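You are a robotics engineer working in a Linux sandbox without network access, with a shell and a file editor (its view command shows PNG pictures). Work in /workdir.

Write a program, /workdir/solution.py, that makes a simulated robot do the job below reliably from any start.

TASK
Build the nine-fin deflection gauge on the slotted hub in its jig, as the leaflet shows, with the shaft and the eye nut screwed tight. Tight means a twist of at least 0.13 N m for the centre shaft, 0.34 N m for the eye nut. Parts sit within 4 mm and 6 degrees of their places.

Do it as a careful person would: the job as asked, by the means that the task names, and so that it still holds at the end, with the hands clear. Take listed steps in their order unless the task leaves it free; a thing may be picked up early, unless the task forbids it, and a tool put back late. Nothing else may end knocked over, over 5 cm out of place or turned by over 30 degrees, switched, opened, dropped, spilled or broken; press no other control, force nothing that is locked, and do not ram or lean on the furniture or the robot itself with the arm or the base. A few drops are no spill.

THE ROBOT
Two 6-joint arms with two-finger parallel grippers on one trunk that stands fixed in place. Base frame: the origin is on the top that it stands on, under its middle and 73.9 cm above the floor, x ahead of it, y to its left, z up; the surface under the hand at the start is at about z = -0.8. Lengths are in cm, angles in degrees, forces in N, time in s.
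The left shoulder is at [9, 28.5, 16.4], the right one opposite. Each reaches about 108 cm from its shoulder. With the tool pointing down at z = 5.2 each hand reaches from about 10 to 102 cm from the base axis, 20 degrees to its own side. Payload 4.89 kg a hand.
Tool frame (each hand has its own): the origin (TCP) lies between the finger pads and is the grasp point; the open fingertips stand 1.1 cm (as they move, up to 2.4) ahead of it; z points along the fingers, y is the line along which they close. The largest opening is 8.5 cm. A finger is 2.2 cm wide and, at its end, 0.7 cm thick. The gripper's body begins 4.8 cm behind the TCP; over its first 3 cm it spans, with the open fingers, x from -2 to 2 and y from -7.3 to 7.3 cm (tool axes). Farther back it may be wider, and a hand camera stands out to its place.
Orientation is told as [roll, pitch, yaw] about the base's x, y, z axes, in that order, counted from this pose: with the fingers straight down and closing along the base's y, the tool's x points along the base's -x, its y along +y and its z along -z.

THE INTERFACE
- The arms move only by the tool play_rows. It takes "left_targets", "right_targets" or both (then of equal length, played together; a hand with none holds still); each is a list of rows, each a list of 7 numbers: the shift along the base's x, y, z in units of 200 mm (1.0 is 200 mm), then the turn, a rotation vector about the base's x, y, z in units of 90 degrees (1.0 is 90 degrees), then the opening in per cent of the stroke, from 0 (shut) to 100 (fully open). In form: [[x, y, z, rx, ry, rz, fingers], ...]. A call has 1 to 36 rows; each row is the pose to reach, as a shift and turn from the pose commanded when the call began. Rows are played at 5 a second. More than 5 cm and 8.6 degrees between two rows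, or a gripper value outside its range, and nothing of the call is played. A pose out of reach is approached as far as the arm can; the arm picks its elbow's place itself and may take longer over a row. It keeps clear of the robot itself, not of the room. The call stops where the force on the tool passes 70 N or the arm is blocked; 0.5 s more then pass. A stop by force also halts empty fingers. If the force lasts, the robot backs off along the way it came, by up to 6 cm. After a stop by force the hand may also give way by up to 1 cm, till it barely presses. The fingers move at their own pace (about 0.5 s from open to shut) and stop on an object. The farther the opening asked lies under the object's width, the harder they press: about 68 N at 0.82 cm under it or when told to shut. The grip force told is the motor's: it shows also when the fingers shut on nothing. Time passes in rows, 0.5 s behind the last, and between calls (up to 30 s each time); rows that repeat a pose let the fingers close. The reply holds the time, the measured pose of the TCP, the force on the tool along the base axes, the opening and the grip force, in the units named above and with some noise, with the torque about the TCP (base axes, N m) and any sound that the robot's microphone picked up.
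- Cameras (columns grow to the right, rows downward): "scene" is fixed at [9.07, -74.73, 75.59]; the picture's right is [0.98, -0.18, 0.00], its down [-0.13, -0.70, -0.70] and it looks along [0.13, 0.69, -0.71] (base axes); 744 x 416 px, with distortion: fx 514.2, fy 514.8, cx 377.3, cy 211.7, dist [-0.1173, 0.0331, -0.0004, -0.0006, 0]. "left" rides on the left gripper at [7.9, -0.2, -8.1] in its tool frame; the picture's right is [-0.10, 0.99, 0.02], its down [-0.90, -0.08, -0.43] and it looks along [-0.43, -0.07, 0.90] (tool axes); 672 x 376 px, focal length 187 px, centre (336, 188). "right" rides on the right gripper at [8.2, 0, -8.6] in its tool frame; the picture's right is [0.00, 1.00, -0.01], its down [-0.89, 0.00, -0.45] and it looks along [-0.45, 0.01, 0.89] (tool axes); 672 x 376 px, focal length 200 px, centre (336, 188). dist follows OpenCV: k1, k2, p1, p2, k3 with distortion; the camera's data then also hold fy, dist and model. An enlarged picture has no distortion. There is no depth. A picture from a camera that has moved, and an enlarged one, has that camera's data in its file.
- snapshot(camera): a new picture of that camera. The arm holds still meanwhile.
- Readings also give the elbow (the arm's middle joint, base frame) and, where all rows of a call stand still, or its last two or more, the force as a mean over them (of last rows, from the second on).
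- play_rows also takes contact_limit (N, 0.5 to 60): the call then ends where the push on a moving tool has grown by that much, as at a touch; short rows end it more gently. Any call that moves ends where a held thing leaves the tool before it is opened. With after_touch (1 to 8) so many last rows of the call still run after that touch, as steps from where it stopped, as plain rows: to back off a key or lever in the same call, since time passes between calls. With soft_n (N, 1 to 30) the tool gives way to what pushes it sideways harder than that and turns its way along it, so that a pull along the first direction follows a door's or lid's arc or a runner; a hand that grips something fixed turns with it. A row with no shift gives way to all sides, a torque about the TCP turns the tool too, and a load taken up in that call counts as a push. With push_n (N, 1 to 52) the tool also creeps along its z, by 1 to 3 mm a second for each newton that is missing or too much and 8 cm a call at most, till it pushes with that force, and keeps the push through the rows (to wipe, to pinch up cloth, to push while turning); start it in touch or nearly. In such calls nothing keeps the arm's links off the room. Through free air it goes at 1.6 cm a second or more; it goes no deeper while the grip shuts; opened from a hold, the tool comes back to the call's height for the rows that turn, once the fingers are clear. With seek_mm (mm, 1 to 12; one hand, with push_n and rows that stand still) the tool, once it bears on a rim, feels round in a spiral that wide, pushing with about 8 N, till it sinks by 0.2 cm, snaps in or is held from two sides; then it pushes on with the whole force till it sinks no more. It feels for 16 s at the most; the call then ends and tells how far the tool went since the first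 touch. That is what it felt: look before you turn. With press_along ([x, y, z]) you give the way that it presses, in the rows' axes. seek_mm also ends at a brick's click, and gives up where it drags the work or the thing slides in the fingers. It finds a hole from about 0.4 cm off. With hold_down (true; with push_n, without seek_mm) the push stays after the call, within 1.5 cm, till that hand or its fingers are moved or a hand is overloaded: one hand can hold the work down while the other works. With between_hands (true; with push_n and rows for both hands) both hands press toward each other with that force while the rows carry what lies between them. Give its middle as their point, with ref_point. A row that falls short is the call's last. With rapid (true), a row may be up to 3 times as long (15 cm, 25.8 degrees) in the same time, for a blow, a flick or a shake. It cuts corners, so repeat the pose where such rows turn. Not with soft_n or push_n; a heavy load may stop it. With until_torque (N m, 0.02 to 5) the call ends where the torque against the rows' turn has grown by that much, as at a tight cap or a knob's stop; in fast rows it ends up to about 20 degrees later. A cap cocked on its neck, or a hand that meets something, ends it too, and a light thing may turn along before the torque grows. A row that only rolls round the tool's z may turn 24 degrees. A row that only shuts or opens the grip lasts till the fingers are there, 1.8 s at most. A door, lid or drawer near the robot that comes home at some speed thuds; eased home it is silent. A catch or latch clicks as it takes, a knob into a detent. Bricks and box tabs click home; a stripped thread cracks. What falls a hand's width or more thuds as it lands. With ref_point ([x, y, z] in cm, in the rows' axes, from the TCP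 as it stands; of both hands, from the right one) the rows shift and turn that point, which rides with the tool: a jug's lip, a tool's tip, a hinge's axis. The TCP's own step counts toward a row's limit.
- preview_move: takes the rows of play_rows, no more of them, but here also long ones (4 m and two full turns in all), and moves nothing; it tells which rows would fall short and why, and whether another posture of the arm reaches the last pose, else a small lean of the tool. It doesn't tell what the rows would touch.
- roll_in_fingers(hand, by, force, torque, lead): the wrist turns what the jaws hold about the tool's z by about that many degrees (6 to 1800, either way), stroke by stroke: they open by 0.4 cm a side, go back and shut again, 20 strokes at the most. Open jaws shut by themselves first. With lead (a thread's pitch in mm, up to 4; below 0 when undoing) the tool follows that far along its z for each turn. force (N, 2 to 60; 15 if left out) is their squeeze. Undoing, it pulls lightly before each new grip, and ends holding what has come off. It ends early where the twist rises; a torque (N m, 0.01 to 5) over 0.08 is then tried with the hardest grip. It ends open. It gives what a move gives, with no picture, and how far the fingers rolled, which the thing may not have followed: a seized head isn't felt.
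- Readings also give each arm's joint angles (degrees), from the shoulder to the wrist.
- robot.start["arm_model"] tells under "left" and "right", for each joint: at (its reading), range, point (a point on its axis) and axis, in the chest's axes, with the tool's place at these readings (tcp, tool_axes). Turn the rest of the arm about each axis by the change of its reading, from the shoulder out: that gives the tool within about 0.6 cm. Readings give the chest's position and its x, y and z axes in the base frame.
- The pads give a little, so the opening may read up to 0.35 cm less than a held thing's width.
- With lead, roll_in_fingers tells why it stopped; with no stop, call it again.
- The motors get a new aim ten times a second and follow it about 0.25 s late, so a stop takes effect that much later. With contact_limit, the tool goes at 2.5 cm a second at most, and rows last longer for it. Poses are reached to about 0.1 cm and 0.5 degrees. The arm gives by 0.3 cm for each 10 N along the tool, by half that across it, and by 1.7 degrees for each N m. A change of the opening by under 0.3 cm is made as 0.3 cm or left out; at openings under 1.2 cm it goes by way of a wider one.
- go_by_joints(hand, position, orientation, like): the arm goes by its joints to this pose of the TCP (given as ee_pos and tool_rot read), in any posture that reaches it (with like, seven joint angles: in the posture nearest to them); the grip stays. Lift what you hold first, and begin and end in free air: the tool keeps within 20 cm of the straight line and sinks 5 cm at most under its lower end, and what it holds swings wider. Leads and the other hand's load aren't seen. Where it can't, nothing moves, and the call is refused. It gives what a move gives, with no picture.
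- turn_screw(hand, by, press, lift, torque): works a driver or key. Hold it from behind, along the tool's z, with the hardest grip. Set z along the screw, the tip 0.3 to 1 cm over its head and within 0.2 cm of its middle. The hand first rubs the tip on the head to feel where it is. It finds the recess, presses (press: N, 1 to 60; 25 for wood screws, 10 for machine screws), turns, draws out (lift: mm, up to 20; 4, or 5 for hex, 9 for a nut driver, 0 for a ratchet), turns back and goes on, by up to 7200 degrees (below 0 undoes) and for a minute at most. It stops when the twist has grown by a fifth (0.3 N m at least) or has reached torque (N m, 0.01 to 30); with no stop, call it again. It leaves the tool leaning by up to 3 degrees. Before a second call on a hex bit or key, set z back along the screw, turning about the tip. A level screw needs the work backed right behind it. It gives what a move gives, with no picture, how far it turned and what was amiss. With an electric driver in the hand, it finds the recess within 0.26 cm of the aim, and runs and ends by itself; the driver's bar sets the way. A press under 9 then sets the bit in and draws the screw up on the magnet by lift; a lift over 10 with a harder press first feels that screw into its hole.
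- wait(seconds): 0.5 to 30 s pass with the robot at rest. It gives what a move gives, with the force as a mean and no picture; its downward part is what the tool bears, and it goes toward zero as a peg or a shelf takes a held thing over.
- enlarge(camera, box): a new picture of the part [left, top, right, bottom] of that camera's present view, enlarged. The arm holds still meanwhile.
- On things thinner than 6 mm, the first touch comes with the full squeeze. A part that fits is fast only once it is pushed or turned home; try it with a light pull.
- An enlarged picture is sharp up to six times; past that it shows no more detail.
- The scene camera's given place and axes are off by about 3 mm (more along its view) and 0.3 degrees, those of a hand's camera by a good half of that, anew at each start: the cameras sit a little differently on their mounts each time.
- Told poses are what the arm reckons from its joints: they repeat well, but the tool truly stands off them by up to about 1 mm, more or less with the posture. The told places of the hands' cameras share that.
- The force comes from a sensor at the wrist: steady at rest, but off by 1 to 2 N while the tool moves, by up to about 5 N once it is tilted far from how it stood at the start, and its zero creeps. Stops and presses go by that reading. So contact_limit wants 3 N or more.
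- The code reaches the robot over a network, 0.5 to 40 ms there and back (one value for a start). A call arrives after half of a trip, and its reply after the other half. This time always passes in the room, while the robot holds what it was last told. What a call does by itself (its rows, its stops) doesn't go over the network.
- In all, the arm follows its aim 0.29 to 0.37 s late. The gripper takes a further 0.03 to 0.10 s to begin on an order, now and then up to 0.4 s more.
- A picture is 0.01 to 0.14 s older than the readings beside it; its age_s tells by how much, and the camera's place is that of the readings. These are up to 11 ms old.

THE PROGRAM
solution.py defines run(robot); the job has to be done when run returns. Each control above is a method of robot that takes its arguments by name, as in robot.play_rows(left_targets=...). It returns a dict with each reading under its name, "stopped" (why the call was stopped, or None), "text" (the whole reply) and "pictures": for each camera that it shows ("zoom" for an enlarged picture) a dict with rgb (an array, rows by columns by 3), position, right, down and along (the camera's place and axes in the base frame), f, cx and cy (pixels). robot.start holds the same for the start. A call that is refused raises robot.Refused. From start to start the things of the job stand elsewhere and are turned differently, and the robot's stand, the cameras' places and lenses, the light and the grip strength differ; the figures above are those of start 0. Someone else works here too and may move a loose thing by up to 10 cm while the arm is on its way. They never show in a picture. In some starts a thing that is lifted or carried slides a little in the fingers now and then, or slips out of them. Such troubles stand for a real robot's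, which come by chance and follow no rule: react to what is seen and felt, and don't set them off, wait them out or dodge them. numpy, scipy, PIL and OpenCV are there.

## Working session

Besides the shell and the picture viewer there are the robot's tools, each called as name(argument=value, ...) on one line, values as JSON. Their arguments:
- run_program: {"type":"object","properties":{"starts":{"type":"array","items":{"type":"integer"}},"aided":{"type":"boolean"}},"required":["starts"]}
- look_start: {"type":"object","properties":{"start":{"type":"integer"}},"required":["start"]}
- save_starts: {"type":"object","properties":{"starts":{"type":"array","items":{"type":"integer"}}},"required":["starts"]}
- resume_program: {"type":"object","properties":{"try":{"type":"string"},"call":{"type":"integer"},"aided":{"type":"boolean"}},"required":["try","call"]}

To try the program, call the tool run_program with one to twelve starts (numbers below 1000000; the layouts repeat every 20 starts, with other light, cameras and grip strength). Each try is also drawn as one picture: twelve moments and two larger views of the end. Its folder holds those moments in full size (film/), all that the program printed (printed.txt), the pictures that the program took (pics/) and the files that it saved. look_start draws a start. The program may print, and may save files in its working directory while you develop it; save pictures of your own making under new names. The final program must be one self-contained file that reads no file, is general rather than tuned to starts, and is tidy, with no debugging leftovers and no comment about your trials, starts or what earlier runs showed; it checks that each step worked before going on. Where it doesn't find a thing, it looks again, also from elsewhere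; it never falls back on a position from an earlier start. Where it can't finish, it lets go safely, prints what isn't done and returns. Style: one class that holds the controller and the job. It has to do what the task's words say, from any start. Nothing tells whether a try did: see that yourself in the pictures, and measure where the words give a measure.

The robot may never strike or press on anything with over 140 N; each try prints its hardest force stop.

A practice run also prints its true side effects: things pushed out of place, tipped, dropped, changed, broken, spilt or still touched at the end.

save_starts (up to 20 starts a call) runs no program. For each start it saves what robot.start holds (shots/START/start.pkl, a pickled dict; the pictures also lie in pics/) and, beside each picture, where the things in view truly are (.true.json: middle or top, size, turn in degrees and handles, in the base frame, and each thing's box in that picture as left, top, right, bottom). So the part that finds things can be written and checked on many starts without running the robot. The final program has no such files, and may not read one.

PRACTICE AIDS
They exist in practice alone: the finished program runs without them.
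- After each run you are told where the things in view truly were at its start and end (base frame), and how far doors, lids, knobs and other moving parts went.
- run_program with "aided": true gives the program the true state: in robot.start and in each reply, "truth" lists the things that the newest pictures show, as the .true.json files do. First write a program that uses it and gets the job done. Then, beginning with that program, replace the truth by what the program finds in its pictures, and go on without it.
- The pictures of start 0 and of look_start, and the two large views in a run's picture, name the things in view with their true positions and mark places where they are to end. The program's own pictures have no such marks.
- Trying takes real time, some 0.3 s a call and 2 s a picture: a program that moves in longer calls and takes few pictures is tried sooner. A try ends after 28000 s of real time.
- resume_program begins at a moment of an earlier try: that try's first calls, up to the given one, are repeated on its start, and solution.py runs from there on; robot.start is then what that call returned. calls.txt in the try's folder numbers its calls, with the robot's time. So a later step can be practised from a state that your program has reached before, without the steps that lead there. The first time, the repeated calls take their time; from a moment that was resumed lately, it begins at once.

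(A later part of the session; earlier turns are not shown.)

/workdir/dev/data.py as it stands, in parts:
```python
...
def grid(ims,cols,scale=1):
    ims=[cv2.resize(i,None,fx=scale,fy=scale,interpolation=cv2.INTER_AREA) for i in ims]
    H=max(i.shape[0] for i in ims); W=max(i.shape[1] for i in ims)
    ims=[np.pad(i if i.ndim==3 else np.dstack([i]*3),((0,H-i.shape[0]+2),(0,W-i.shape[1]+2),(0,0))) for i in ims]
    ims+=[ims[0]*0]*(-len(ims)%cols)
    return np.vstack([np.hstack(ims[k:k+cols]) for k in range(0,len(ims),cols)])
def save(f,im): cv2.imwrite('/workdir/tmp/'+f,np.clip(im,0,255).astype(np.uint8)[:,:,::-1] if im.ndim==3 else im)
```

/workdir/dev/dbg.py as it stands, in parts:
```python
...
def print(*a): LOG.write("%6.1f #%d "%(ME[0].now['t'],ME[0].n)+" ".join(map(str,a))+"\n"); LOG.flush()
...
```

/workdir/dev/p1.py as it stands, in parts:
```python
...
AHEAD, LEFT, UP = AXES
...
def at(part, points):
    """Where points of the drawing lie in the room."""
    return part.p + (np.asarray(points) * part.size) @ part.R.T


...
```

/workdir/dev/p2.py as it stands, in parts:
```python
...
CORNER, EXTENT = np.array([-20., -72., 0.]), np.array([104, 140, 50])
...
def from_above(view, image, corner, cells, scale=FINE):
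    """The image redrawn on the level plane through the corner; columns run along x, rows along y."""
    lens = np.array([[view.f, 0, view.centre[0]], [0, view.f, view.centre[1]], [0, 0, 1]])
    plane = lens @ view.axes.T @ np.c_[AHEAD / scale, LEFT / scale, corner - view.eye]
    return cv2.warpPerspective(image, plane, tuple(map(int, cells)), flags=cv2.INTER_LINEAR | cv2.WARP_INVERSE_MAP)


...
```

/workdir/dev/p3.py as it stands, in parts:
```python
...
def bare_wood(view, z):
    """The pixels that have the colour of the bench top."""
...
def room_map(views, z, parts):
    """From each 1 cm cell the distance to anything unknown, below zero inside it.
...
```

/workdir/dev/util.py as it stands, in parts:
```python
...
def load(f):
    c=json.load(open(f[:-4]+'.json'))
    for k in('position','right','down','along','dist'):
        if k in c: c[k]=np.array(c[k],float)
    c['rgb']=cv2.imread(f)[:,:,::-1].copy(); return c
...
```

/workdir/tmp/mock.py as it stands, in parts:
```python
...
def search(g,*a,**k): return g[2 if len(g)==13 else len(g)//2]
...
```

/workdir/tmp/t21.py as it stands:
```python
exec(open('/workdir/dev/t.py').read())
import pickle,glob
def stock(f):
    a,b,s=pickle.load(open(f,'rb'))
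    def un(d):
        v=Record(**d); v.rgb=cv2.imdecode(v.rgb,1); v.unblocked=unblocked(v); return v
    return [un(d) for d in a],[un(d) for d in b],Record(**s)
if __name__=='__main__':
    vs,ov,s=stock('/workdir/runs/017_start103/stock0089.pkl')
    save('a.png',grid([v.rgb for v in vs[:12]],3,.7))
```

```bash
cd /workdir && for n in 120 122 124 126; do echo == $n; awk '/MOUNT shaft/{f=1} f' runs/020_start$n/log.txt | grep -v 'stock size\|caught False' | head -n 34 | cut -c1-190; done
```

```text
== 120
 107.2 #95 MOUNT shaft 1 cpu 40
 107.2 #95   plan left cost 0.05 [ 14.  16.  15.   0.   0. -44.] cam -0.9
 139.7 #97   measure 0.67 shaft at [25.17 32.93  8.66] tilt 0.0 yaw 0 | off [-0.03 -0.07  0.16] tilt 0 yaw 136.0
 139.7 #97   plan left cost 0.05 [ 14.  16.  15.   0.   0. -44.] cam -0.9
 145.0 #99   measure 0.67 shaft at [25.15 32.93  8.53] tilt 0.0 yaw 0 | off [-0.05 -0.07  0.03] tilt 0 yaw 136.0
 151.3 #102   shut 1.31 of 1.34 [0.2, 0.9, 0.8] 77.9
 155.7 #104 DROP shaft row 10/13 [25.49 15.69 21.74]
 158.2 #106 centre shaft: it slipped out of the fingers
 160.9 #108 MOUNT shaft 1 cpu 41
 177.2 #117    truth [('centre shaft', [25.5, 15.7, 14.8], 0)]
 177.2 #117  detect shaft 1 -> 1
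 177.2 #117     0.41 shaft at [17.45 47.92  0.5 ] tilt 90.0 yaw 99 | off [ -8.05  32.22 -14.3 ] tilt 0 yaw 135.0
 177.2 #117 centre shaft: neither hand can get at it
 186.4 #118 MOUNT shaft 1 cpu 49
 201.3 #126    truth [('centre shaft', [25.5, 15.7, 14.8], 0)]
 201.3 #126  detect shaft 1 -> 0
 240.3 #183  detect shaft 1 -> 1
 240.3 #183     0.31 shaft at [61.5  31.39  0.49] tilt 90.0 yaw 99 | off [ 36.    15.69 -14.31] tilt 0 yaw 135.0
 240.3 #183   plan left cost 2.85 [-0. 56.  2.  0.  0. 99.] cam -1.0
 256.9 #185    > play_rows ['stopped in row 16 (left hand): the force on the tool passed its limit at 162 N (the readings are from after the stop); the command']
 256.9 #185 centre shaft: the arm was stopped on its way
 258.4 #186 MOUNT shaft 1 cpu 67
 258.4 #186   plan left cost 2.75 [-0. 56.  2.  0.  0. 99.] cam -1.0
 265.4 #190   measure 0.27 shaft at [62.12 31.84  0.45] tilt 90.2 yaw 100 | off [ 36.62  16.14 -14.35] tilt 0 yaw 135.0
 265.4 #190 centre shaft: it isn't where it seemed to be
 267.2 #191 MOUNT shaft 1 cpu 67
 278.2 #199 centre shaft: row 1 steps farther than a row can; nothing moved
 278.2 #199 MOUNT shaft 1 cpu 67
 312.0 #256  detect shaft 1 -> 1
 312.0 #256     0.33 shaft at [60.04 40.2   0.38] tilt 90.0 yaw 96 | off [ 34.54  24.5  -14.42] tilt 0 yaw 135.0
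 312.0 #256   plan left cost 2.98 [ 9. 53.  2.  0.  0. 87.] cam -1.0
 329.1 #258    > play_rows ['the left wrist leant on something, up to 46 N', 'hardest press of base, trunk or arm so far: 40 N', 'stopped in row 17 (left hand): the force on the tool passed 
 329.1 #258 centre shaft: the arm was stopped on its way
 330.0 #259    > play_rows ['the left wrist leant on something, up to 75 N', 'hardest press of base, trunk or arm so far: 69 N', 'stopped in row 2 (left hand): the arm was blocked (hand on s
== 122
 108.8 #97 MOUNT shaft 1 cpu 53
 108.8 #97   plan right cost 0.21 [40. 37. 15.  0.  0. -1.] cam -0.8
 150.0 #101   measure 0.66 shaft at [25.68 -7.77  8.82] tilt 0.0 yaw -0 | off [0.08 0.03 0.02] tilt 0 yaw -36.0
 150.0 #101   plan right cost 0.11 [40. 37. 15.  0.  0. -1.] cam -0.8
 155.9 #103   measure 0.67 shaft at [25.7  -7.79  8.83] tilt 0.0 yaw -0 | off [0.1  0.01 0.03] tilt 0 yaw -36.0
 162.4 #106   shut 1.44 of 1.43 [-0.6, -0.1, 0.4] 90.9
 166.3 #108 DROP shaft row 8/12 [29.6   9.91 21.96]
 168.4 #110 centre shaft: it slipped out of the fingers
 171.1 #112 MOUNT shaft 1 cpu 54
 194.1 #123    truth [('centre shaft', [29.5, 9.8, 15.5], 0)]
 194.1 #123  detect shaft 1 -> 1
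 194.1 #123     0.38 shaft at [15.27 40.65  0.47] tilt 90.0 yaw -87 | off [-14.23  30.85 -15.03] tilt 0 yaw -12.0
 194.1 #123 centre shaft: neither hand can get at it
 202.8 #124 MOUNT shaft 1 cpu 61
 221.4 #132    truth [('centre shaft', [29.5, 9.8, 15.5], 0)]
 221.4 #132  detect shaft 1 -> 1
 221.4 #132     0.28 shaft at [-10.41  59.56   0.44] tilt 90.0 yaw -80 | off [-39.91  49.76 -15.06] tilt 0 yaw -12.0
 221.4 #132   plan left cost 0.12 [160.  23.   2.   0.   0. 120.] cam -1.0
 235.0 #136   measure 0.26 shaft at [-11.61  59.5    0.52] tilt 90.9 yaw -80 | off [-41.11  49.7  -14.98] tilt 0 yaw -12.0
 235.0 #136 centre shaft: it isn't where it seemed to be
 236.8 #137 MOUNT shaft 1 cpu 69
 251.9 #146    truth [('centre shaft', [29.5, 9.8, 15.5], 0)]
 251.9 #146  detect shaft 1 -> 1
 251.9 #146     0.32 shaft at [-3.48 41.56  0.4 ] tilt 90.0 yaw -92 | off [-32.98  31.76 -15.1 ] tilt 0 yaw -12.0
 251.9 #146 centre shaft: neither hand can get at it
 260.4 #147 MOUNT shaft 1 cpu 76
 282.0 #158    truth [('centre shaft', [29.5, 9.8, 15.5], 0)]
 282.0 #158  detect shaft 1 -> 1
 282.0 #158     0.30 shaft at [ 3.19 17.04  0.49] tilt 90.0 yaw -80 | off [-26.31   7.24 -15.01] tilt 0 yaw -12.0
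 282.0 #158   plan left cost 1.52 [-65.  22.   2.  10.   3. -15.] cam -1.0
 304.4 #164   measure 0.20 shaft at [ 3.58 16.58  0.35] tilt 92.1 yaw -80 | off [-25.92   6.78 -15.15] tilt 0 yaw -12.0
 304.4 #164 centre shaft: it isn't where it seemed to be
 306.2 #165 MOUNT shaft 1 cpu 83
 321.3 #174    truth [('centre shaft', [29.5, 9.8, 15.5], 0)]
== 124
 109.2 #97 MOUNT shaft 1 cpu 38
 109.2 #97   plan right cost 0.15 [12. 24. 16.  0.  0. -2.] cam -1.0
 150.0 #101   measure 0.66 shaft at [ 26.66 -23.94   9.99] tilt 0.0 yaw -0 | off [0.06 0.06 0.09] tilt 0 yaw -32.0
 150.0 #101   plan right cost 0.05 [12. 24. 16.  0.  0. -2.] cam -1.0
 155.7 #103   measure 0.64 shaft at [ 26.63 -23.98   9.86] tilt 0.0 yaw -0 | off [ 0.03  0.02 -0.04] tilt 0 yaw -32.0
 162.4 #106   shut 1.48 of 1.49 [0.5, 0.3, 1.1] 31.8
 167.0 #108 DROP shaft row 11/14 [39.63 -2.56 23.47]
 169.2 #110 centre shaft: it slipped out of the fingers
 171.8 #112 MOUNT shaft 1 cpu 39
 189.2 #122    truth [('centre shaft', [39.5, -2.6, 16.7], 0)]
 189.2 #122  detect shaft 1 -> 1
 189.2 #122     0.35 shaft at [ 32.94 -32.62   1.08] tilt 90.0 yaw -97 | off [ -6.56 -30.02 -15.62] tilt 0 yaw -21.0
 189.2 #122   plan right cost 3.44 [ -2.  27.   2.   0.   0. -95.] cam -1.0
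 204.4 #126   measure 0.27 shaft at [ 33.07 -31.75   0.98] tilt 88.9 yaw -97 | off [ -6.43 -29.15 -15.72] tilt 0 yaw -21.0
 204.4 #126 centre shaft: it isn't where it seemed to be
 206.3 #127 MOUNT shaft 1 cpu 47
 220.3 #135    truth [('centre shaft', [39.5, -2.6, 16.7], 0)]
 220.3 #135  detect shaft 1 -> 1
 220.3 #135     0.32 shaft at [ 34.05 -40.42   1.01] tilt 90.0 yaw 84 | off [ -5.45 -37.82 -15.69] tilt 0 yaw -21.0
 220.3 #135 centre shaft: neither hand can get at it
 228.6 #136 MOUNT shaft 1 cpu 54
 246.3 #145    truth [('centre shaft', [39.5, -2.6, 16.7], 0)]
 246.3 #145  detect shaft 1 -> 0
 290.3 #203  detect shaft 1 -> 1
 290.3 #203     0.34 shaft at [ 31.93 -29.99   1.14] tilt 90.0 yaw -84 | off [ -7.57 -27.39 -15.56] tilt 0 yaw -21.0
 290.3 #203 centre shaft: neither hand can get at it
 301.8 #204 MOUNT shaft 1 cpu 71
 314.2 #212    truth [('centre shaft', [39.5, -2.6, 16.7], 0)]
 314.2 #212  detect shaft 1 -> 1
 314.2 #212     0.34 shaft at [ 35.35 -31.1    1.14] tilt 90.0 yaw -99 | off [ -4.15 -28.5  -15.56] tilt 0 yaw -21.0
 314.2 #212   plan right cost 0.14 [   1.   30.    2.    0.    0. -100.] cam -1.0
 328.7 #216   measure 0.27 shaft at [ 35.24 -32.08   1.08] tilt 89.2 yaw -98 | off [ -4.26 -29.48 -15.62] tilt 0 yaw -21.0
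 328.7 #216 centre shaft: it isn't where it seemed to be
 330.6 #217 MOUNT shaft 1 cpu 79
== 126
 109.0 #97 MOUNT shaft 1 cpu 42
 109.0 #97   plan left cost 0.20 [-55.  48.  14.   0.   0.   5.] cam -0.6
 141.9 #99   measure 0.61 shaft at [22.99 -5.24  8.11] tilt 0.0 yaw 0 | off [-0.01 -0.04  0.11] tilt 0 yaw 53.0
 141.9 #99   plan left cost 0.20 [-55.  48.  14.   0.   0.   5.] cam -0.6
 147.5 #101   measure 0.66 shaft at [22.97 -5.24  8.02] tilt 0.0 yaw 0 | off [-0.03 -0.04  0.02] tilt 0 yaw 53.0
 153.6 #104   shut 1.32 of 1.32 [0.2, 0.3, 0.7] 30.9
 156.8 #106 DROP shaft row 5/11 [29.27 -0.25 20.84]
 157.8 #107    > play_rows ['heard: thud']
 158.9 #108 centre shaft: it slipped out of the fingers
 161.3 #110 MOUNT shaft 1 cpu 43
 183.4 #120    truth [('centre shaft', [29.3, -10.7, 0.2], 90)]
 183.4 #120  detect shaft 1 -> 1
 183.4 #120     0.65 shaft at [ 29.13 -10.78   0.29] tilt 90.0 yaw -72 | off [-0.17 -0.08  0.09] tilt 90 yaw -164.0
 183.4 #120 centre shaft: neither hand can get at it
 191.9 #121 MOUNT shaft 1 cpu 50
 209.2 #131    truth [('centre shaft', [29.3, -10.7, 0.2], 90)]
 209.2 #131  detect shaft 1 -> 1
 209.2 #131     0.66 shaft at [ 29.14 -10.81   0.3 ] tilt 90.0 yaw -72 | off [-0.16 -0.11  0.1 ] tilt 90 yaw -164.0
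 209.2 #131 centre shaft: neither hand can get at it
 218.2 #132 MOUNT shaft 1 cpu 58
 239.3 #142    truth [('centre shaft', [29.3, -10.7, 0.2], 90)]
 239.3 #142  detect shaft 1 -> 1
 239.3 #142     0.66 shaft at [ 29.14 -10.83   0.26] tilt 90.0 yaw -72 | off [-0.16 -0.13  0.06] tilt 90 yaw -164.0
 239.3 #142 centre shaft: neither hand can get at it
 248.1 #143 MOUNT shaft 1 cpu 65
 264.2 #151    truth [('centre shaft', [29.3, -10.7, 0.2], 90)]
 264.2 #151  detect shaft 1 -> 1
 264.2 #151     0.65 shaft at [ 29.12 -10.79   0.34] tilt 90.0 yaw -72 | off [-0.18 -0.09  0.14] tilt 90 yaw -164.0
 264.2 #151 centre shaft: neither hand can get at it
 273.0 #152 MOUNT shaft 1 cpu 73
 290.9 #162    truth [('centre shaft', [29.3, -10.7, 0.2], 90)]
 290.9 #162  detect shaft 1 -> 1
 290.9 #162     0.64 shaft at [ 29.14 -10.82   0.25] tilt 90.0 yaw -72 | off [-0.16 -0.12  0.05] tilt 90 yaw -164.0
 290.9 #162 centre shaft: neither hand can get at it
```

```bash
cd /workdir && for n in 121 123 127 128; do echo == $n; awk '/DROP shaft/{f=1} /MOUNT fin/{f=0} f' runs/020_start$n/log.txt | grep 'DROP\|truth\|sight\|short\|shut\|shaft:' | head -n 12 | cut -c1-150;  awk '/DROP fin/{f=1} f' runs/020_start$n/log.txt | grep -v 'stock size\|caught False\|MOUNT\|detect' | head -n 12 | cut -c1-190; grep -B3 'passed its limit' runs/020_start$n/log.txt | cut -c1-200; done
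```

```text
== 121
 153.0 #106 DROP shaft row 2/16 [51.   31.53 21.77]
 155.4 #108 centre shaft: it slipped out of the fingers
 179.3 #120    truth [('centre shaft', [43.8, 26.0, 1.5], 98)]
 211.7 #133   lower short -0.46 push [ 0.3 -0.3  0.1]
 213.7 #135   shut 2.26 of 2.28 [-1.4, -0.2, 0.3] 97.4
 220.6 #138   sight 0.63 shaft at [22.99 -9.9  28.02] tilt 50.0 yaw -65 | off [-0.01 -0.    0.02] tilt 50 yaw 169.0
 224.4 #140   sight 0.51 shaft at [22.99 -9.82 28.08] tilt 49.7 yaw -64 | off [-0.01  0.08  0.08] tilt 50 yaw 169.0
 230.3 #143   shut 1.33 of 1.33 [2.0, -0.3, 0.8] 97.9
 248.5 #153   lower short 0.03 push [-0.7  0.3 -0.2]
 469.0 #218 DROP fin row 12/23 [40.7  -8.11 33.58]
 470.0 #219    > play_rows ['heard: thud']
 471.0 #220 fin: it slipped out of the fingers
 492.8 #232    truth [('gauge fin', [42.1, -17.2, 0.5], 90)]
 492.8 #232     0.80 fin at [ 42.09 -17.06   0.54] tilt 90.0 yaw 105 | off [-0.01  0.14  0.04] tilt 90 yaw -165.0
 492.8 #232   plan right cost 0.05 [16. 33. 13.  0.  0.  9.] cam 1.0
 508.4 #234   measure 0.61 fin at [ 33.68 -20.15   7.25] tilt 0.0 yaw -155 | off [-0.02  0.15 -0.15] tilt 0 yaw -155.0
 508.4 #234   plan right cost 0.04 [16. 33. 13.  0.  0.  9.] cam 1.0
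 513.7 #236   measure 0.65 fin at [ 33.71 -20.19   7.42] tilt 0.0 yaw -155 | off [0.01 0.11 0.02] tilt 0 yaw -155.0
 519.3 #239   shut 0.47 of 0.47 [-0.4, -0.5, 0.4] 95.1
 525.8 #242   realign 0.79 hub at [36.4  -0.03  5.96] tilt 0.0 yaw -9 | off [-0.    0.07  1.56] tilt 0 yaw -79.0
 525.8 #242    moved [-0.01  0.06  0.  ] q [35. 47. 21.  0.  0. 56.] held fin at [36.41 -4.3  15.99] tilt 0.2 yaw -89 | off [0.01 0.1  0.09] tilt 0 yaw -89.0
== 123
 161.2 #108 DROP shaft row 0/12 [ 34.97 -20.34  16.21]
 163.3 #110 centre shaft: it slipped out of the fingers
 184.0 #122    truth [('centre shaft', [34.9, -20.3, 9.4], 0)]
 200.2 #129   shut 1.48 of 1.49 [0.6, 0.1, 0.4] 49.8
 212.3 #137   lower short 0.49 push [-0.4 -0.6  1.9]
 221.6 #146   lower short 0.52 push [0.2 0.  1.6]
 384.2 #172 DROP fin row 27/29 [43.37 -6.94 16.66]
 386.3 #174 fin: it slipped out of the fingers
 401.2 #184    truth [('gauge fin', [44.1, -7.8, 11.9], 10)]
 401.2 #184     0.49 fin at [ 66.49 -20.06   0.12] tilt 90.0 yaw -89 | off [16.89  0.34 -7.58] tilt 0 yaw -176.0
 401.2 #184   plan right cost 0.12 [10. 47. 14.  0.  0. -6.] cam 1.0
 417.0 #186   measure 0.74 fin at [ 49.65 -20.49   7.72] tilt 0.0 yaw -176 | off [ 0.05 -0.09  0.02] tilt 0 yaw -176.0
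 417.0 #186   plan right cost 0.13 [10. 47. 14.  0.  0. -6.] cam 1.0
 423.4 #189   measure 0.78 fin at [ 49.66 -20.46   7.81] tilt 0.0 yaw -176 | off [ 0.06 -0.06  0.11] tilt 0 yaw -176.0
 429.0 #192   shut 0.52 of 0.53 [0.4, 0.3, 0.1] 47.8
 436.9 #195   realign 0.73 hub at [40.76 -3.01  6.21] tilt 0.0 yaw -17 | off [-0.04 -0.01  1.61] tilt 0 yaw -87.0
 436.9 #195    moved [ 0.03 -0.06  0.  ] q [28. 50. 22.  0.  0. 96.] held fin at [43.28 -6.94 16.56] tilt 0.5 yaw -56 | off [-0.02 -0.04 -1.14] tilt 0 yaw -56.0
 442.9 #200   lower short 3.50 push [-1.9 -1.   2.4]
== 127
 164.8 #107 DROP shaft row 10/11 [30.27 -4.38 21.85]
 175.1 #117   lower short 4.43 push [-0.5 -0.6  0.3]
 184.5 #126   lower short 4.49 push [-1.5 -0.5  1.6]
 407.4 #189 DROP fin row 18/35 [38.47  2.37 37.96]
 408.4 #190    > play_rows ['heard: thud']
 409.5 #191 fin: it slipped out of the fingers
 425.4 #202    truth [('gauge fin', [36.9, 12.2, 1.9], 90)]
 425.4 #202     0.36 fin at [37.25 12.68  8.26] tilt 0.0 yaw 99 | off [-5.45 -0.22 -0.14] tilt 0 yaw -173.0
 425.4 #202   plan left cost 0.09 [-25.  41.  15.   0.   0. -55.] cam 1.0
 439.8 #204   measure 0.32 fin at [37.16 12.42  8.28] tilt 1.5 yaw 98 | off [-5.54 -0.48 -0.12] tilt 0 yaw -173.0
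 439.8 #204   plan left cost 0.10 [-25.  42.  15.   1.  -0. -57.] cam 1.0
 447.6 #207   measure 0.31 fin at [37.18 12.57  8.26] tilt 2.2 yaw 98 | off [-5.52 -0.33 -0.14] tilt 0 yaw -173.0
 447.6 #207 fin: it isn't where it seemed to be
 465.5 #217    truth [('gauge fin', [36.9, 12.2, 1.9], 90)]
 465.5 #217     0.55 fin at [22.91  9.48 -0.41] tilt 90.0 yaw 104 | off [-13.99  -2.72  -2.31] tilt 90 yaw 94.0
 824.3 #366 MOUNT fin 10 cpu 99
 828.1 #367 fin: the arm didn't get there
 828.1 #367 MOUNT fin 10 cpu 99
 829.2 #368    > play_rows ['right hand out of reach, approached as far as the arm can: row 1 (row 1: joint 3 at its end (1 is at the shoulder); short by 0.6 c', 'stopped in row 2 (right hand): the fo
== 128
 153.1 #106 DROP shaft row 1/11 [21.15 20.65 18.53]
 155.1 #108 centre shaft: it slipped out of the fingers
 173.8 #119    truth [('centre shaft', [21.2, 20.6, 8.7], 0)]
 188.3 #126   shut 1.36 of 1.35 [-0.1, 0.5, 0.5] 34.3
 200.9 #134   lower short 0.03 push [-0.3  0.1 -1.6]
 640.7 #304 DROP fin row 18/22 [33.62 13.54 24.64]
 641.7 #305    > play_rows ['heard: thud']
 642.7 #306 fin: it slipped out of the fingers
 664.6 #317    truth []
 664.6 #317     0.54 fin at [21.89 26.28 -0.48] tilt 90.0 yaw 89 | off [ -8.91  12.98 -11.08] tilt 0 yaw 114.0
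 664.6 #317   plan right cost 6.40 [ 69.  81.   2.  29. -10.  17.] cam -0.9
 692.8 #322   measure 0.34 fin at [22.18 26.28 -0.11] tilt 88.2 yaw 87 | off [ -8.62  12.98 -10.71] tilt 0 yaw 114.0
 692.8 #322 fin: it isn't where it seemed to be
 717.2 #333    truth []
 717.2 #333     0.59 fin at [13.54 39.35 -0.45] tilt 90.0 yaw 90 | off [-17.26  26.05 -11.05] tilt 0 yaw 114.0
 717.2 #333 fin: neither hand can get at it
 748.8 #343    truth []
 764.7 #347   plan right cost 0.58 [ 9. 47. 12.  0.  0.  9.] cam -1.0
 772.2 #350   measure 0.72 fin at [ 50.51 -21.01   7.14] tilt 0.0 yaw 19 | off [ 0.01 -0.01  0.14] tilt 0 yaw 19.0
 777.7 #353   shut 0.48 of 0.48 [0.9, 0.2, 0.7] 31.1
 784.2 #355    > play_rows ['stopped in row 23 (right hand): the force on the tool passed its limit at 84 N (the readings are from after the stop); the command']
```

```bash
cd /workdir && echo 121; tail -n 16 runs/020_start121/log.txt | cut -c1-170 | grep -v 'stock size'; echo 123; awk '/#200 /{f=1} f' runs/020_start123/log.txt | grep -v 'stock size' | head -n 22 | cut -c1-170; echo 127; awk '/#35[0-9] /{f=1} f' runs/020_start127/log.txt | grep -v 'stock size' | head -n 16 | cut -c1-330; grep -n '^36[5-9]' runs/020_start127/calls.txt | cut -c1-400; echo 128; awk '/#355 /{f=1} f' runs/020_start128/log.txt | grep -v 'stock size' | head -n 14 | cut -c1-200
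```

```text
121
 820.2 #367     0.86 fin at [ 42.15 -17.1    0.42] tilt 90.0 yaw 105 | off [ 0.05  0.1  -0.08] tilt 90 yaw -165.0
 820.2 #367 fin: neither hand can get at it
 833.6 #368 MOUNT fin 7 cpu 172
 850.8 #377    truth [('gauge fin', [42.1, -17.2, 0.5], 90)]
 850.8 #377  detect fin 1 -> 1
 850.8 #377     0.84 fin at [ 42.15 -17.1    0.49] tilt 90.0 yaw 105 | off [ 0.05  0.1  -0.01] tilt 90 yaw -165.0
 850.8 #377 fin: neither hand can get at it
 863.6 #378 MOUNT fin 7 cpu 184
 881.1 #387    truth [('gauge fin', [42.1, -17.2, 0.5], 90)]
 881.1 #387  detect fin 1 -> 1
 881.1 #387     0.82 fin at [ 42.16 -17.08   0.39] tilt 90.0 yaw 105 | off [ 0.06  0.12 -0.11] tilt 90 yaw -165.0
 881.1 #387 fin: neither hand can get at it
 895.0 #388 Stopped: the fin failed 10 times. Not fitted: 4 fin, 1 nose cap, 1 brass washer, 1 red collar, 1 eye nut
 900.9 #390 END cpu 197
123
 442.9 #200   lower short 3.50 push [-1.9 -1.   2.4]
 448.8 #206   caught True [-2.7 -3.2  0.5]
 452.2 #209   lower short 3.41 push [-1.9 -1.   2.4]
 470.1 #218   sits 0.29 fin at [43.33 -7.01 11.41] tilt 0.3 yaw -57 | off [0.23 0.09 0.01] tilt 3 yaw -56.0
 470.1 #218    sits False [-0.02 -0.01  0.03]
 470.1 #218 fin: it isn't on its seat
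 471.7 #219 MOUNT fin 2 cpu 58
 486.4 #228    truth [('gauge fin', [43.1, -17.0, 0.5], 90)]
 486.4 #228  detect fin 1 -> 1
 486.4 #228     0.77 fin at [ 43.12 -17.03   0.27] tilt 90.0 yaw -63 | off [ 0.02 -0.03 -0.23] tilt 90 yaw 27.0
 486.4 #228 fin: neither hand can get at it
 501.5 #229 MOUNT fin 2 cpu 72
 519.4 #239    truth [('gauge fin', [43.1, -17.0, 0.5], 90)]
 519.4 #239  detect fin 1 -> 1
 519.4 #239     0.87 fin at [ 43.1  -17.01   0.37] tilt 90.0 yaw -63 | off [-0.   -0.01 -0.13] tilt 90 yaw 27.0
 519.4 #239 fin: neither hand can get at it
 534.0 #240 MOUNT fin 2 cpu 85
 550.5 #249    truth [('gauge fin', [43.1, -17.0, 0.5], 90)]
 550.5 #249  detect fin 1 -> 1
 550.5 #249     0.89 fin at [ 43.04 -16.95   0.48] tilt 90.0 yaw -63 | off [-0.06  0.05 -0.02] tilt 90 yaw 27.0
 550.5 #249 fin: neither hand can get at it
 565.2 #250 MOUNT fin 2 cpu 99
127
 780.2 #353   sits 0.68 fin at [26.19 -2.26 12.41] tilt 0.2 yaw 152 | off [-0.01  0.04 -0.19] tilt 0 yaw 152.0
 780.2 #353    sits True [-0.02  0.01 -0.07]
 780.2 #353 MOUNT fin 10 cpu 87
 780.2 #353 fin: neither hand can get at it
 781.8 #354 MOUNT fin 10 cpu 87
 810.3 #365    truth [('gauge fin', [36.9, 12.2, 1.9], 90)]
 810.3 #365  detect fin 1 -> 1
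 810.3 #365     0.45 fin at [ 74.72 -14.32  -0.41] tilt 90.0 yaw -84 | off [ 39.92  -9.22 -13.01] tilt 0 yaw -9.0
 810.3 #365 fin: neither hand can get at it
 824.3 #366 MOUNT fin 10 cpu 99
 828.1 #367 fin: the arm didn't get there
 828.1 #367 MOUNT fin 10 cpu 99
 829.2 #368    > play_rows ['right hand out of reach, approached as far as the arm can: row 1 (row 1: joint 3 at its end (1 is at the shoulder); short by 0.6 c', 'stopped in row 2 (right hand): the force on the tool passed its limit at 254 N (the readings are from after the stop); the command']
 829.2 #368 fin: the arm was stopped on its way
 829.2 #368 MOUNT fin 10 cpu 99
 836.2 #369 fin: the arm didn't get there
365:365 810.3 s enlarge
366:366 824.3 s play_rows
367:367 828.1 s play_rows
368:368 829.2 s play_rows
369:369 836.2 s play_rows
128
 784.2 #355    > play_rows ['stopped in row 23 (right hand): the force on the tool passed its limit at 84 N (the readings are from after the stop); the command']
 784.2 #355 fin: the arm was stopped on its way
 797.5 #361   lower short -0.41 push [-0.1  0.2 -1.2]
 799.9 #363 MOUNT fin 8 cpu 90
 799.9 #363   plan left cost 0.51 [121.  18.  13.   9.   5. 151.] cam 1.0
 808.6 #366   measure 0.13 fin at [ 7.73 61.35  6.99] tilt 0.0 yaw 92 | off [-23.07  48.05  -3.61] tilt 0 yaw 114.0
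 808.6 #366 fin: it isn't where it seemed to be
 810.3 #367 MOUNT fin 8 cpu 90
 825.3 #376    truth [('gauge fin', [55.8, -19.1, 4.7], 67)]
 825.3 #376  detect fin 1 -> 1
 825.3 #376     0.60 fin at [ 2.49 49.29 -0.5 ] tilt 90.0 yaw 180 | off [-28.31  35.99 -11.1 ] tilt 0 yaw 114.0
 825.3 #376 fin: neither hand can get at it
 838.9 #377 MOUNT fin 8 cpu 102
 852.3 #385    truth [('gauge fin', [55.8, -19.1, 4.7], 67)]
```

View /workdir/runs/020_start127/film.png

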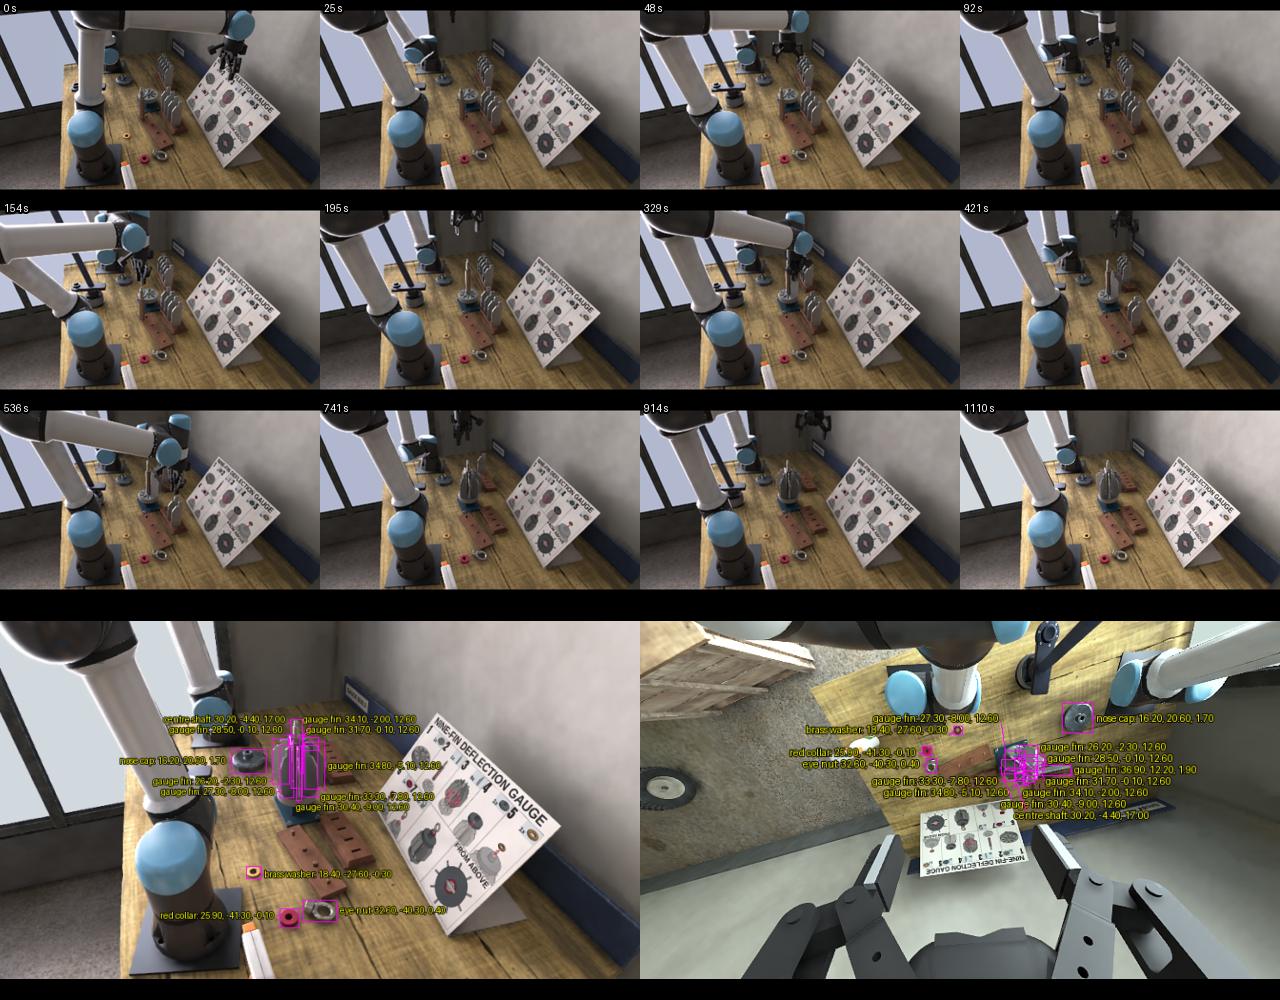

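```bash
cd /workdir && cat > tmp/t32.py <<'P'
import glob,re,sys
seen={}
for d in sorted(sum((glob.glob('runs/%s_*'%r) for r in sys.argv[1:]),[])):
    try: L=open(d+'/log.txt').read()
    except: continue
    out=[];n=0
    for seg in L.split('MOUNT ')[1:]:
        k=seg.split()[0]; h=re.search(r'held \w+ at.*?off \[(.*?)\]',seg); after=seg.split('  shut ',1)
        if len(after)<2: continue
        n+=1
        sh=[float(x) for x in re.findall(r'lower short (\S+)',after[1])]
        if 'slipped' in seg: out.append((k,'OUT'))
        elif sh and sh[-1]>.4: out.append((k,sh[-1],'at hover %s'%(h.group(1).split()[2] if h else '-')))
    g=re.search(r'shut .*\] (\S+)',L)
    print(d[5:],n,'grip',g and g.group(1),out)
P
python tmp/t32.py 014 015 016 017 018 019 020
```

```text
014_start100 0 grip None []
014_start105 0 grip None []
015_start101 0 grip None []
015_start110 0 grip None []
015_start111 0 grip None []
015_start113 0 grip None []
016_start101 14 grip 84.7 []
016_start110 14 grip 34.9 []
016_start113 14 grip 83.0 []
017_start100 0 grip None []
017_start102 0 grip None []
017_start103 12 grip 54.1 [('shaft', 0.54, 'at hover 0.14'), ('fin', 0.53, 'at hover 0.38'), ('fin', 0.81, 'at hover 0.63')]
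017_start104 14 grip 71.6 [('fin', 1.38, 'at hover -0.2')]
017_start105 0 grip None []
017_start106 15 grip 68.2 [('fin', 0.96, 'at hover 0.99'), ('fin', 0.55, 'at hover 0.61')]
017_start107 15 grip 30.8 [('washer', 'OUT')]
017_start108 0 grip None []
017_start109 16 grip 82.9 []
018_start100 14 grip 81.6 [('fin', 1.5, 'at hover 1.55')]
018_start102 15 grip 59.2 [('shaft', 0.48, 'at hover 0.11'), ('nut', 0.56, 'at hover -0.09')]
018_start103 0 grip None []
018_start105 9 grip 88.4 [('fin', 0.53, 'at hover 0.65')]
018_start107 14 grip 30.7 []
018_start108 14 grip 30.1 []
018_start109 14 grip 83.3 []
018_start112 14 grip 63.6 []
018_start114 11 grip 87.0 [('fin', 0.53, 'at hover 0.58'), ('fin', 1.89, 'at hover 1.81'), ('fin', 0.47, 'at hover 0.5')]
018_start115 13 grip 32.0 []
019_start103 14 grip 53.9 [('shaft', 0.46, 'at hover 0.05'), ('nut', 0.41, 'at hover -0.28')]
019_start105 14 grip 88.7 []
019_start111 14 grip 53.6 []
019_start113 14 grip 82.7 [('fin', 2.68, 'at hover 2.71')]
019_start114 14 grip 86.6 [('fin', 0.66, 'at hover 0.68'), ('fin', 0.49, 'at hover 0.47')]
019_start115 14 grip 32.0 []
019_start116 14 grip 66.4 []
019_start117 14 grip 58.6 []
019_start118 14 grip 69.9 []
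019_start119 14 grip 32.7 []
020_start120 1 grip 77.9 [('shaft', 'OUT')]
020_start121 8 grip 97.2 [('shaft', 'OUT'), ('fin', 0.49, 'at hover 0.51'), ('fin', 'OUT'), ('fin', 2.71, 'at hover 2.72')]
020_start122 1 grip 90.9 [('shaft', 'OUT')]
020_start123 4 grip 50.4 [('shaft', 'OUT'), ('shaft', 0.52, 'at hover 0.28'), ('fin', 'OUT'), ('fin', 3.41, 'at hover -1.14')]
020_start124 1 grip 31.8 [('shaft', 'OUT')]
020_start126 1 grip 30.9 [('shaft', 'OUT')]
020_start127 10 grip 67.7 [('shaft', 4.49, 'at hover 4.25'), ('fin', 'OUT')]
020_start128 11 grip 33.8 [('shaft', 'OUT'), ('fin', 'OUT'), ('fin', 'OUT')]
```

```bash
cd /workdir && export OMP_NUM_THREADS=1 && cat tmp/plan.py; cat > tmp/t33.py <<'P'
__name__='x'; exec(open('/workdir/tmp/t21.py').read())
ims=[]
for d in sys.argv[1:]:
    d='/workdir/runs/'+d; vs,ov,s=stock(sorted(glob.glob(d+'/stock*'))[0]); st=pickle.load(open(sorted(glob.glob(d+'/state*'))[0],'rb'))
    for v in ov: v.wood=bare_wood(v,s.bench)
    r=room_map(ov,s.bench,st['built']+st['loose']+st['fixtures']); k=3; c=CORNER+s.bench*UP
    P=np.array([from_above(v,v.rgb,c,EXTENT[:2]*k,k) for v in ov]).astype(float); M=np.array([from_above(v,v.unblocked,c,EXTENT[:2]*k,k) for v in ov])[...,None]
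    top=(P*M).sum(0)/(M.sum(0)+1e-3); h=(r.distance<0).sum(0); hm=cv2.applyColorMap(np.clip(h*6,0,255).astype(np.uint8),cv2.COLORMAP_TURBO)[:,:,::-1]; hm=cv2.resize(hm,None,fx=k,fy=k,interpolation=0)
    on=cv2.resize((h>0).astype(np.uint8),None,fx=k,fy=k,interpolation=0)[...,None]
    ims.append(np.clip(top*1.3*(1-.45*on)+.45*on*hm,0,255).astype(np.uint8)[::-1])
save('a.png',grid(ims,4))
P
python tmp/t33.py 020_start120 020_start127 020_start126 019_start113 019_start115 019_start105 018_start109 018_start112
```

```text
# plan.py RUN_start x y [half]: top view from the survey + room map
__name__='x'; exec(open('/workdir/tmp/t21.py').read())
ims=[]
for a in sys.argv[1:]:
    d,x,y,h=a.split(','); x,y,h=float(x),float(y),float(h)
    vs,ov,s=stock(sorted(glob.glob(f'/workdir/runs/{d}/stock*.pkl'))[0]); k=220/h; c=np.array([x-h,y-h,s.bench]); n=int(2*h*k)
    P=np.array([x,y,s.bench]); vs=sorted([v for v in vs if shown(v,project(v,P),60) and v.unblocked[tuple(project(v,P).astype(int)[::-1])]],key=lambda v:norm(v.eye-P)+norm(project(v,P)-v.rgb.shape[1::-1]/np.array(2.))/12)
    z=np.load(f'/workdir/runs/{d}/room.npz'); H=(z['distance']<0).sum(0)
    X,Y=np.meshgrid(c[0]+np.arange(n)/k,c[1]+np.arange(n)/k); Hm=H[np.clip((Y-z['floor'][1]).round().astype(int),0,139),np.clip((X-z['floor'][0]).round().astype(int),0,103)]
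    row=[from_above(v,v.rgb,c,(n,n),k) for v in (vs+vs)[:2]]; o=row[0].copy(); o[Hm>0]=o[Hm>0]//2+cv2.applyColorMap(np.minimum(Hm*8,255).astype(np.uint8),cv2.COLORMAP_JET)[Hm>0][:,::-1]//2
    ims+=[np.ascontiguousarray(i.transpose(1,0,2)[::-1,::-1]) for i in row+[o]]
save('a.png',grid(ims,3))Traceback (most recent call last):
  File "/workdir/tmp/t33.py", line 6, in <module>
    r=room_map(ov,s.bench,st['built']+st['loose']+st['fixtures']); k=3; c=CORNER+s.bench*UP
                                                  ~~^^^^^^^^^^^^
KeyError: 'fixtures'
```

View /workdir/tmp/a.png

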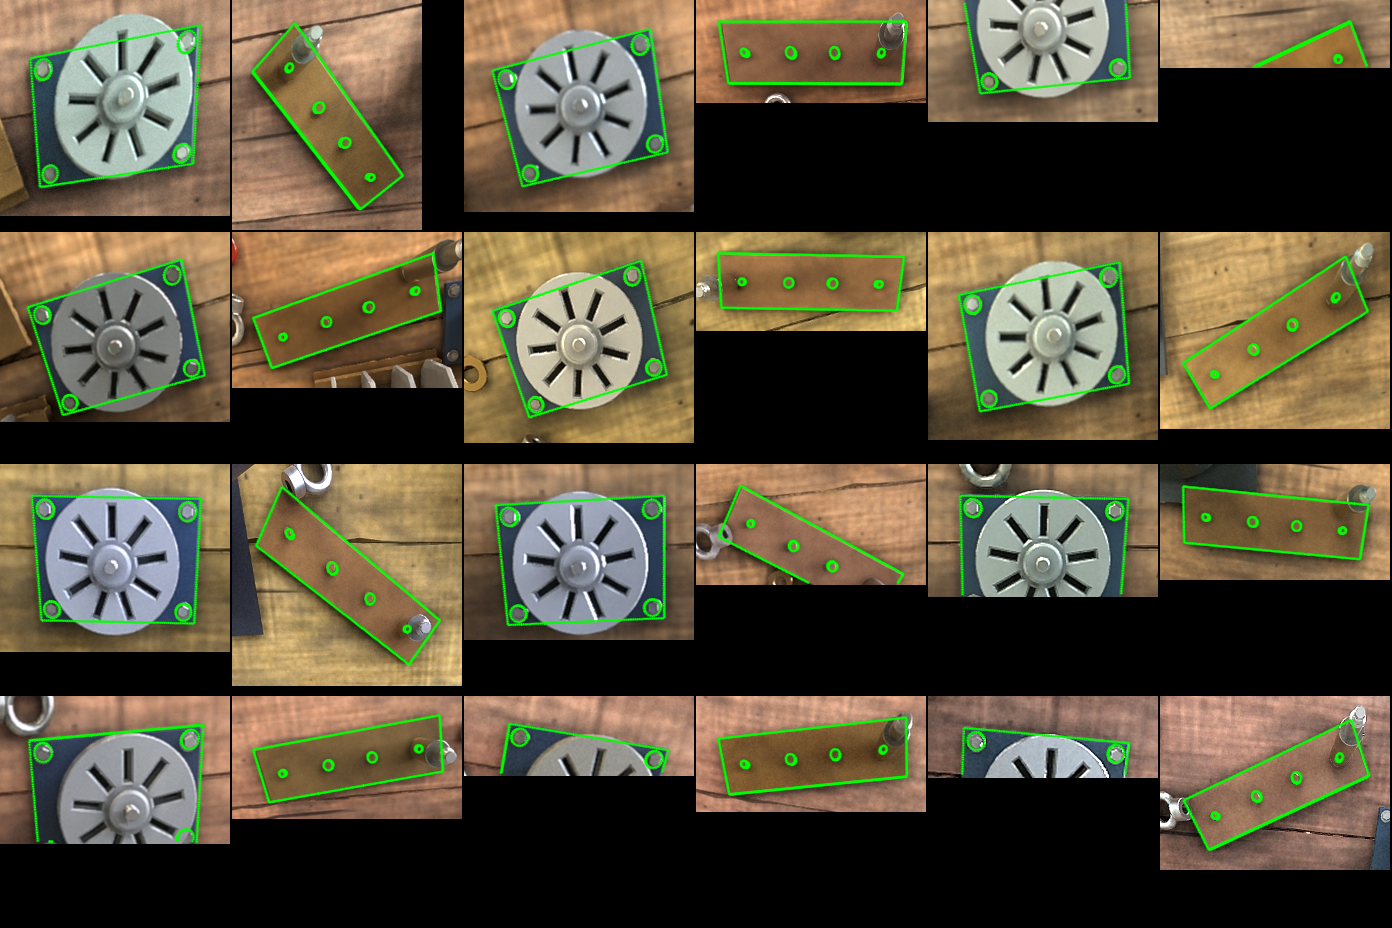

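```bash
cd /workdir && export OMP_NUM_THREADS=1 && sed -i "s/st\['fixtures'\]/st.get('fixtures',st.get('racks'))/" tmp/t33.py && python tmp/t33.py 020_start120 020_start127 020_start126 019_start113 019_start115 019_start105 018_start109 018_start112 && echo ok
```

```text
ok
```

View /workdir/tmp/a.png

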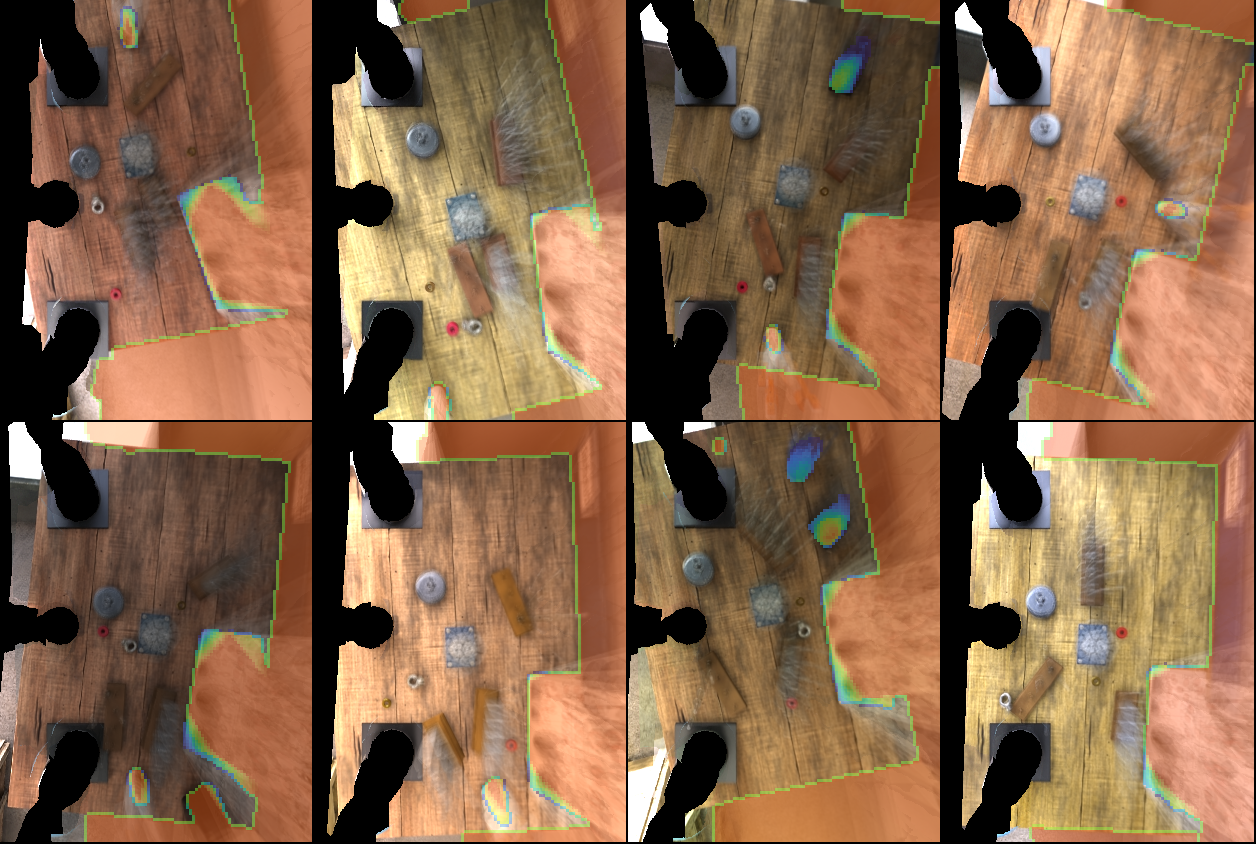

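```bash
cd /workdir && cat > solution.py <<'P'
def run(robot):
    print(robot.start['text'])
P
```

```text
(no output)
```

resume_program(try="020_start127", call=367)

```text
start 127: the program ran to its end; ended at 828 s after 0 calls; force stops 0; side effects: gm fin4 was dropped, not set down; picture: runs/021_start127/film.png
truly, at the start (base frame, cm): gauge fin middle [41.1, 25.2, 8.4], turned -173.0 degrees; gauge fin middle [41.6, 21.1, 8.4], turned -173.0 degrees; gauge fin middle [42.2, 17.0, 8.4], turned -173.0 degrees; gauge fin middle [42.7, 12.9, 8.4], turned -173.0 degrees; gauge fin middle [43.3, 8.7, 8.4], turned -173.0 degrees; gauge fin middle [38.3, -13.7, 8.4], turned -165.0 degrees; gauge fin middle [39.4, -17.7, 8.4], turned -165.0 degrees; gauge fin middle [40.4, -21.7, 8.4], turned -165.0 degrees; gauge fin middle [41.5, -25.7, 8.4], turned -165.0 degrees; nose cap middle [16.2, 20.6, 1.7], turned -81.0 degrees; brass washer middle [18.4, -27.6, -0.3], turned -141.0 degrees; red collar middle [25.9, -41.3, -0.1], turned -11.0 degrees; centre shaft middle [26.2, -17.7, 10.3], turned -71.0 degrees; eye nut middle [32.6, -40.3, 0.4], turned 72.0 degrees; leaflet middle [63.9, -25.2, 12.8], turned -83.0 degrees; fin holder middle [41.3, -19.4, 0.9], turned -75.0 degrees
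truly, at the end (base frame, cm): gauge fin middle [26.2, -2.3, 12.6], turned 152.0 degrees; gauge fin middle [28.5, -0.1, 12.6], turned 112.0 degrees; gauge fin middle [31.7, -0.1, 12.6], turned 72.0 degrees; gauge fin middle [34.1, -2.0, 12.6], turned 32.0 degrees; gauge fin middle [36.9, 12.2, 1.9], turned 94.0 degrees; gauge fin middle [33.3, -7.8, 12.6], turned -48.0 degrees; gauge fin middle [34.8, -5.1, 12.6], turned -9.0 degrees; gauge fin middle [30.4, -9.0, 12.6], turned -89.0 degrees; gauge fin middle [27.3, -8.0, 12.6], turned -128.0 degrees; nose cap middle [16.2, 20.6, 1.7], turned -81.0 degrees; brass washer middle [18.4, -27.6, -0.3], turned -141.0 degrees; red collar middle [25.9, -41.3, -0.1], turned -11.0 degrees; centre shaft middle [30.2, -4.4, 17.0], turned 87.0 degrees; eye nut middle [32.6, -40.3, 0.4], turned 72.0 degrees; leaflet middle [63.9, -25.2, 12.8], turned -83.0 degrees
t: 828.1
left_ee_pos: [16.0, 28.62, 71.96]
left_tool_rot: [0.4, 0.0, 0.0]
left_contact_force: [0.6, -0.4, 0.4]
left_mean force: [0.5, -0.27, 0.28]
left_torque: [0.06, 0.1, 0.01]
left_grip_width: 8.51
left_grasp_force: 0.1
left_joint angles: [0.9, -11.8, 0.0, 25.0, 13.2, 90.4, 0.9]
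left_elbow: [-2.71, 41.38, 58.0]
right_ee_pos: [70.89, -5.99, 43.57]
right_tool_rot: [3.9, 3.9, -146.8]
right_contact_force: [-30.7, 5.4, -8.2]
right_mean force: [-32.97, 4.2, -10.08]
right_torque: [-0.92, -2.79, 1.86]
right_grip_width: 8.51
right_grasp_force: 0.0
right_joint angles: [19.5, 37.3, 0.0, 27.6, 69.6, 92.8, 166.4]
right_elbow: [30.01, -32.7, 50.19]
right joints allow a turn about the tool's z of: [0.0, -340.0]
chest position: [0.0, -0.01, 16.4]
chest axes: [[1.0, 0.0, 0.0003], [0.0, 1.0, -0.0001], [-0.0003, 0.0001, 1.0]]
```

```bash
cd /workdir && ls runs/019_start111/pics | wc -l; ls runs/019_start111/pics | tail -4; cat runs/019_start111/pics/$(ls runs/019_start111/pics | grep 'zoom.json' | tail -1); echo; grep -c 'enlarge\|snapshot' runs/019_start111/calls.txt; for k in shaft fin cap washer collar nut; do echo $k $(cat runs/01[89]*/log.txt | grep -o "  sits [0-9.]* $k" | awk '{print $2}' | sort | awk '{a[NR]=$1} END{print a[1],a[2],a[3],a[int(NR/2)],a[NR]}'); done
```

```text
250
562_zoom.json
562_zoom.png
565_zoom.json
565_zoom.png
{"position": [37.75, -7.55, 50.64], "right": [-0.8374, 0.5389, 0.0918], "down": [0.5083, 0.7057, 0.4936], "along": [0.2013, 0.46, -0.8649], "f": 1091.2, "cx": 427.2, "cy": 405.2, "age_s": 0.043}
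122
shaft 0.50 0.50 0.51 0.57 0.64
fin 0.52 0.54 0.56 0.64 0.73
cap 0.53 0.55 0.56 0.59 0.66
washer 0.68 0.69 0.69 0.72 0.75
collar 0.72 0.74 0.74 0.76 0.79
nut 0.51 0.54 0.54 0.60 0.68
```

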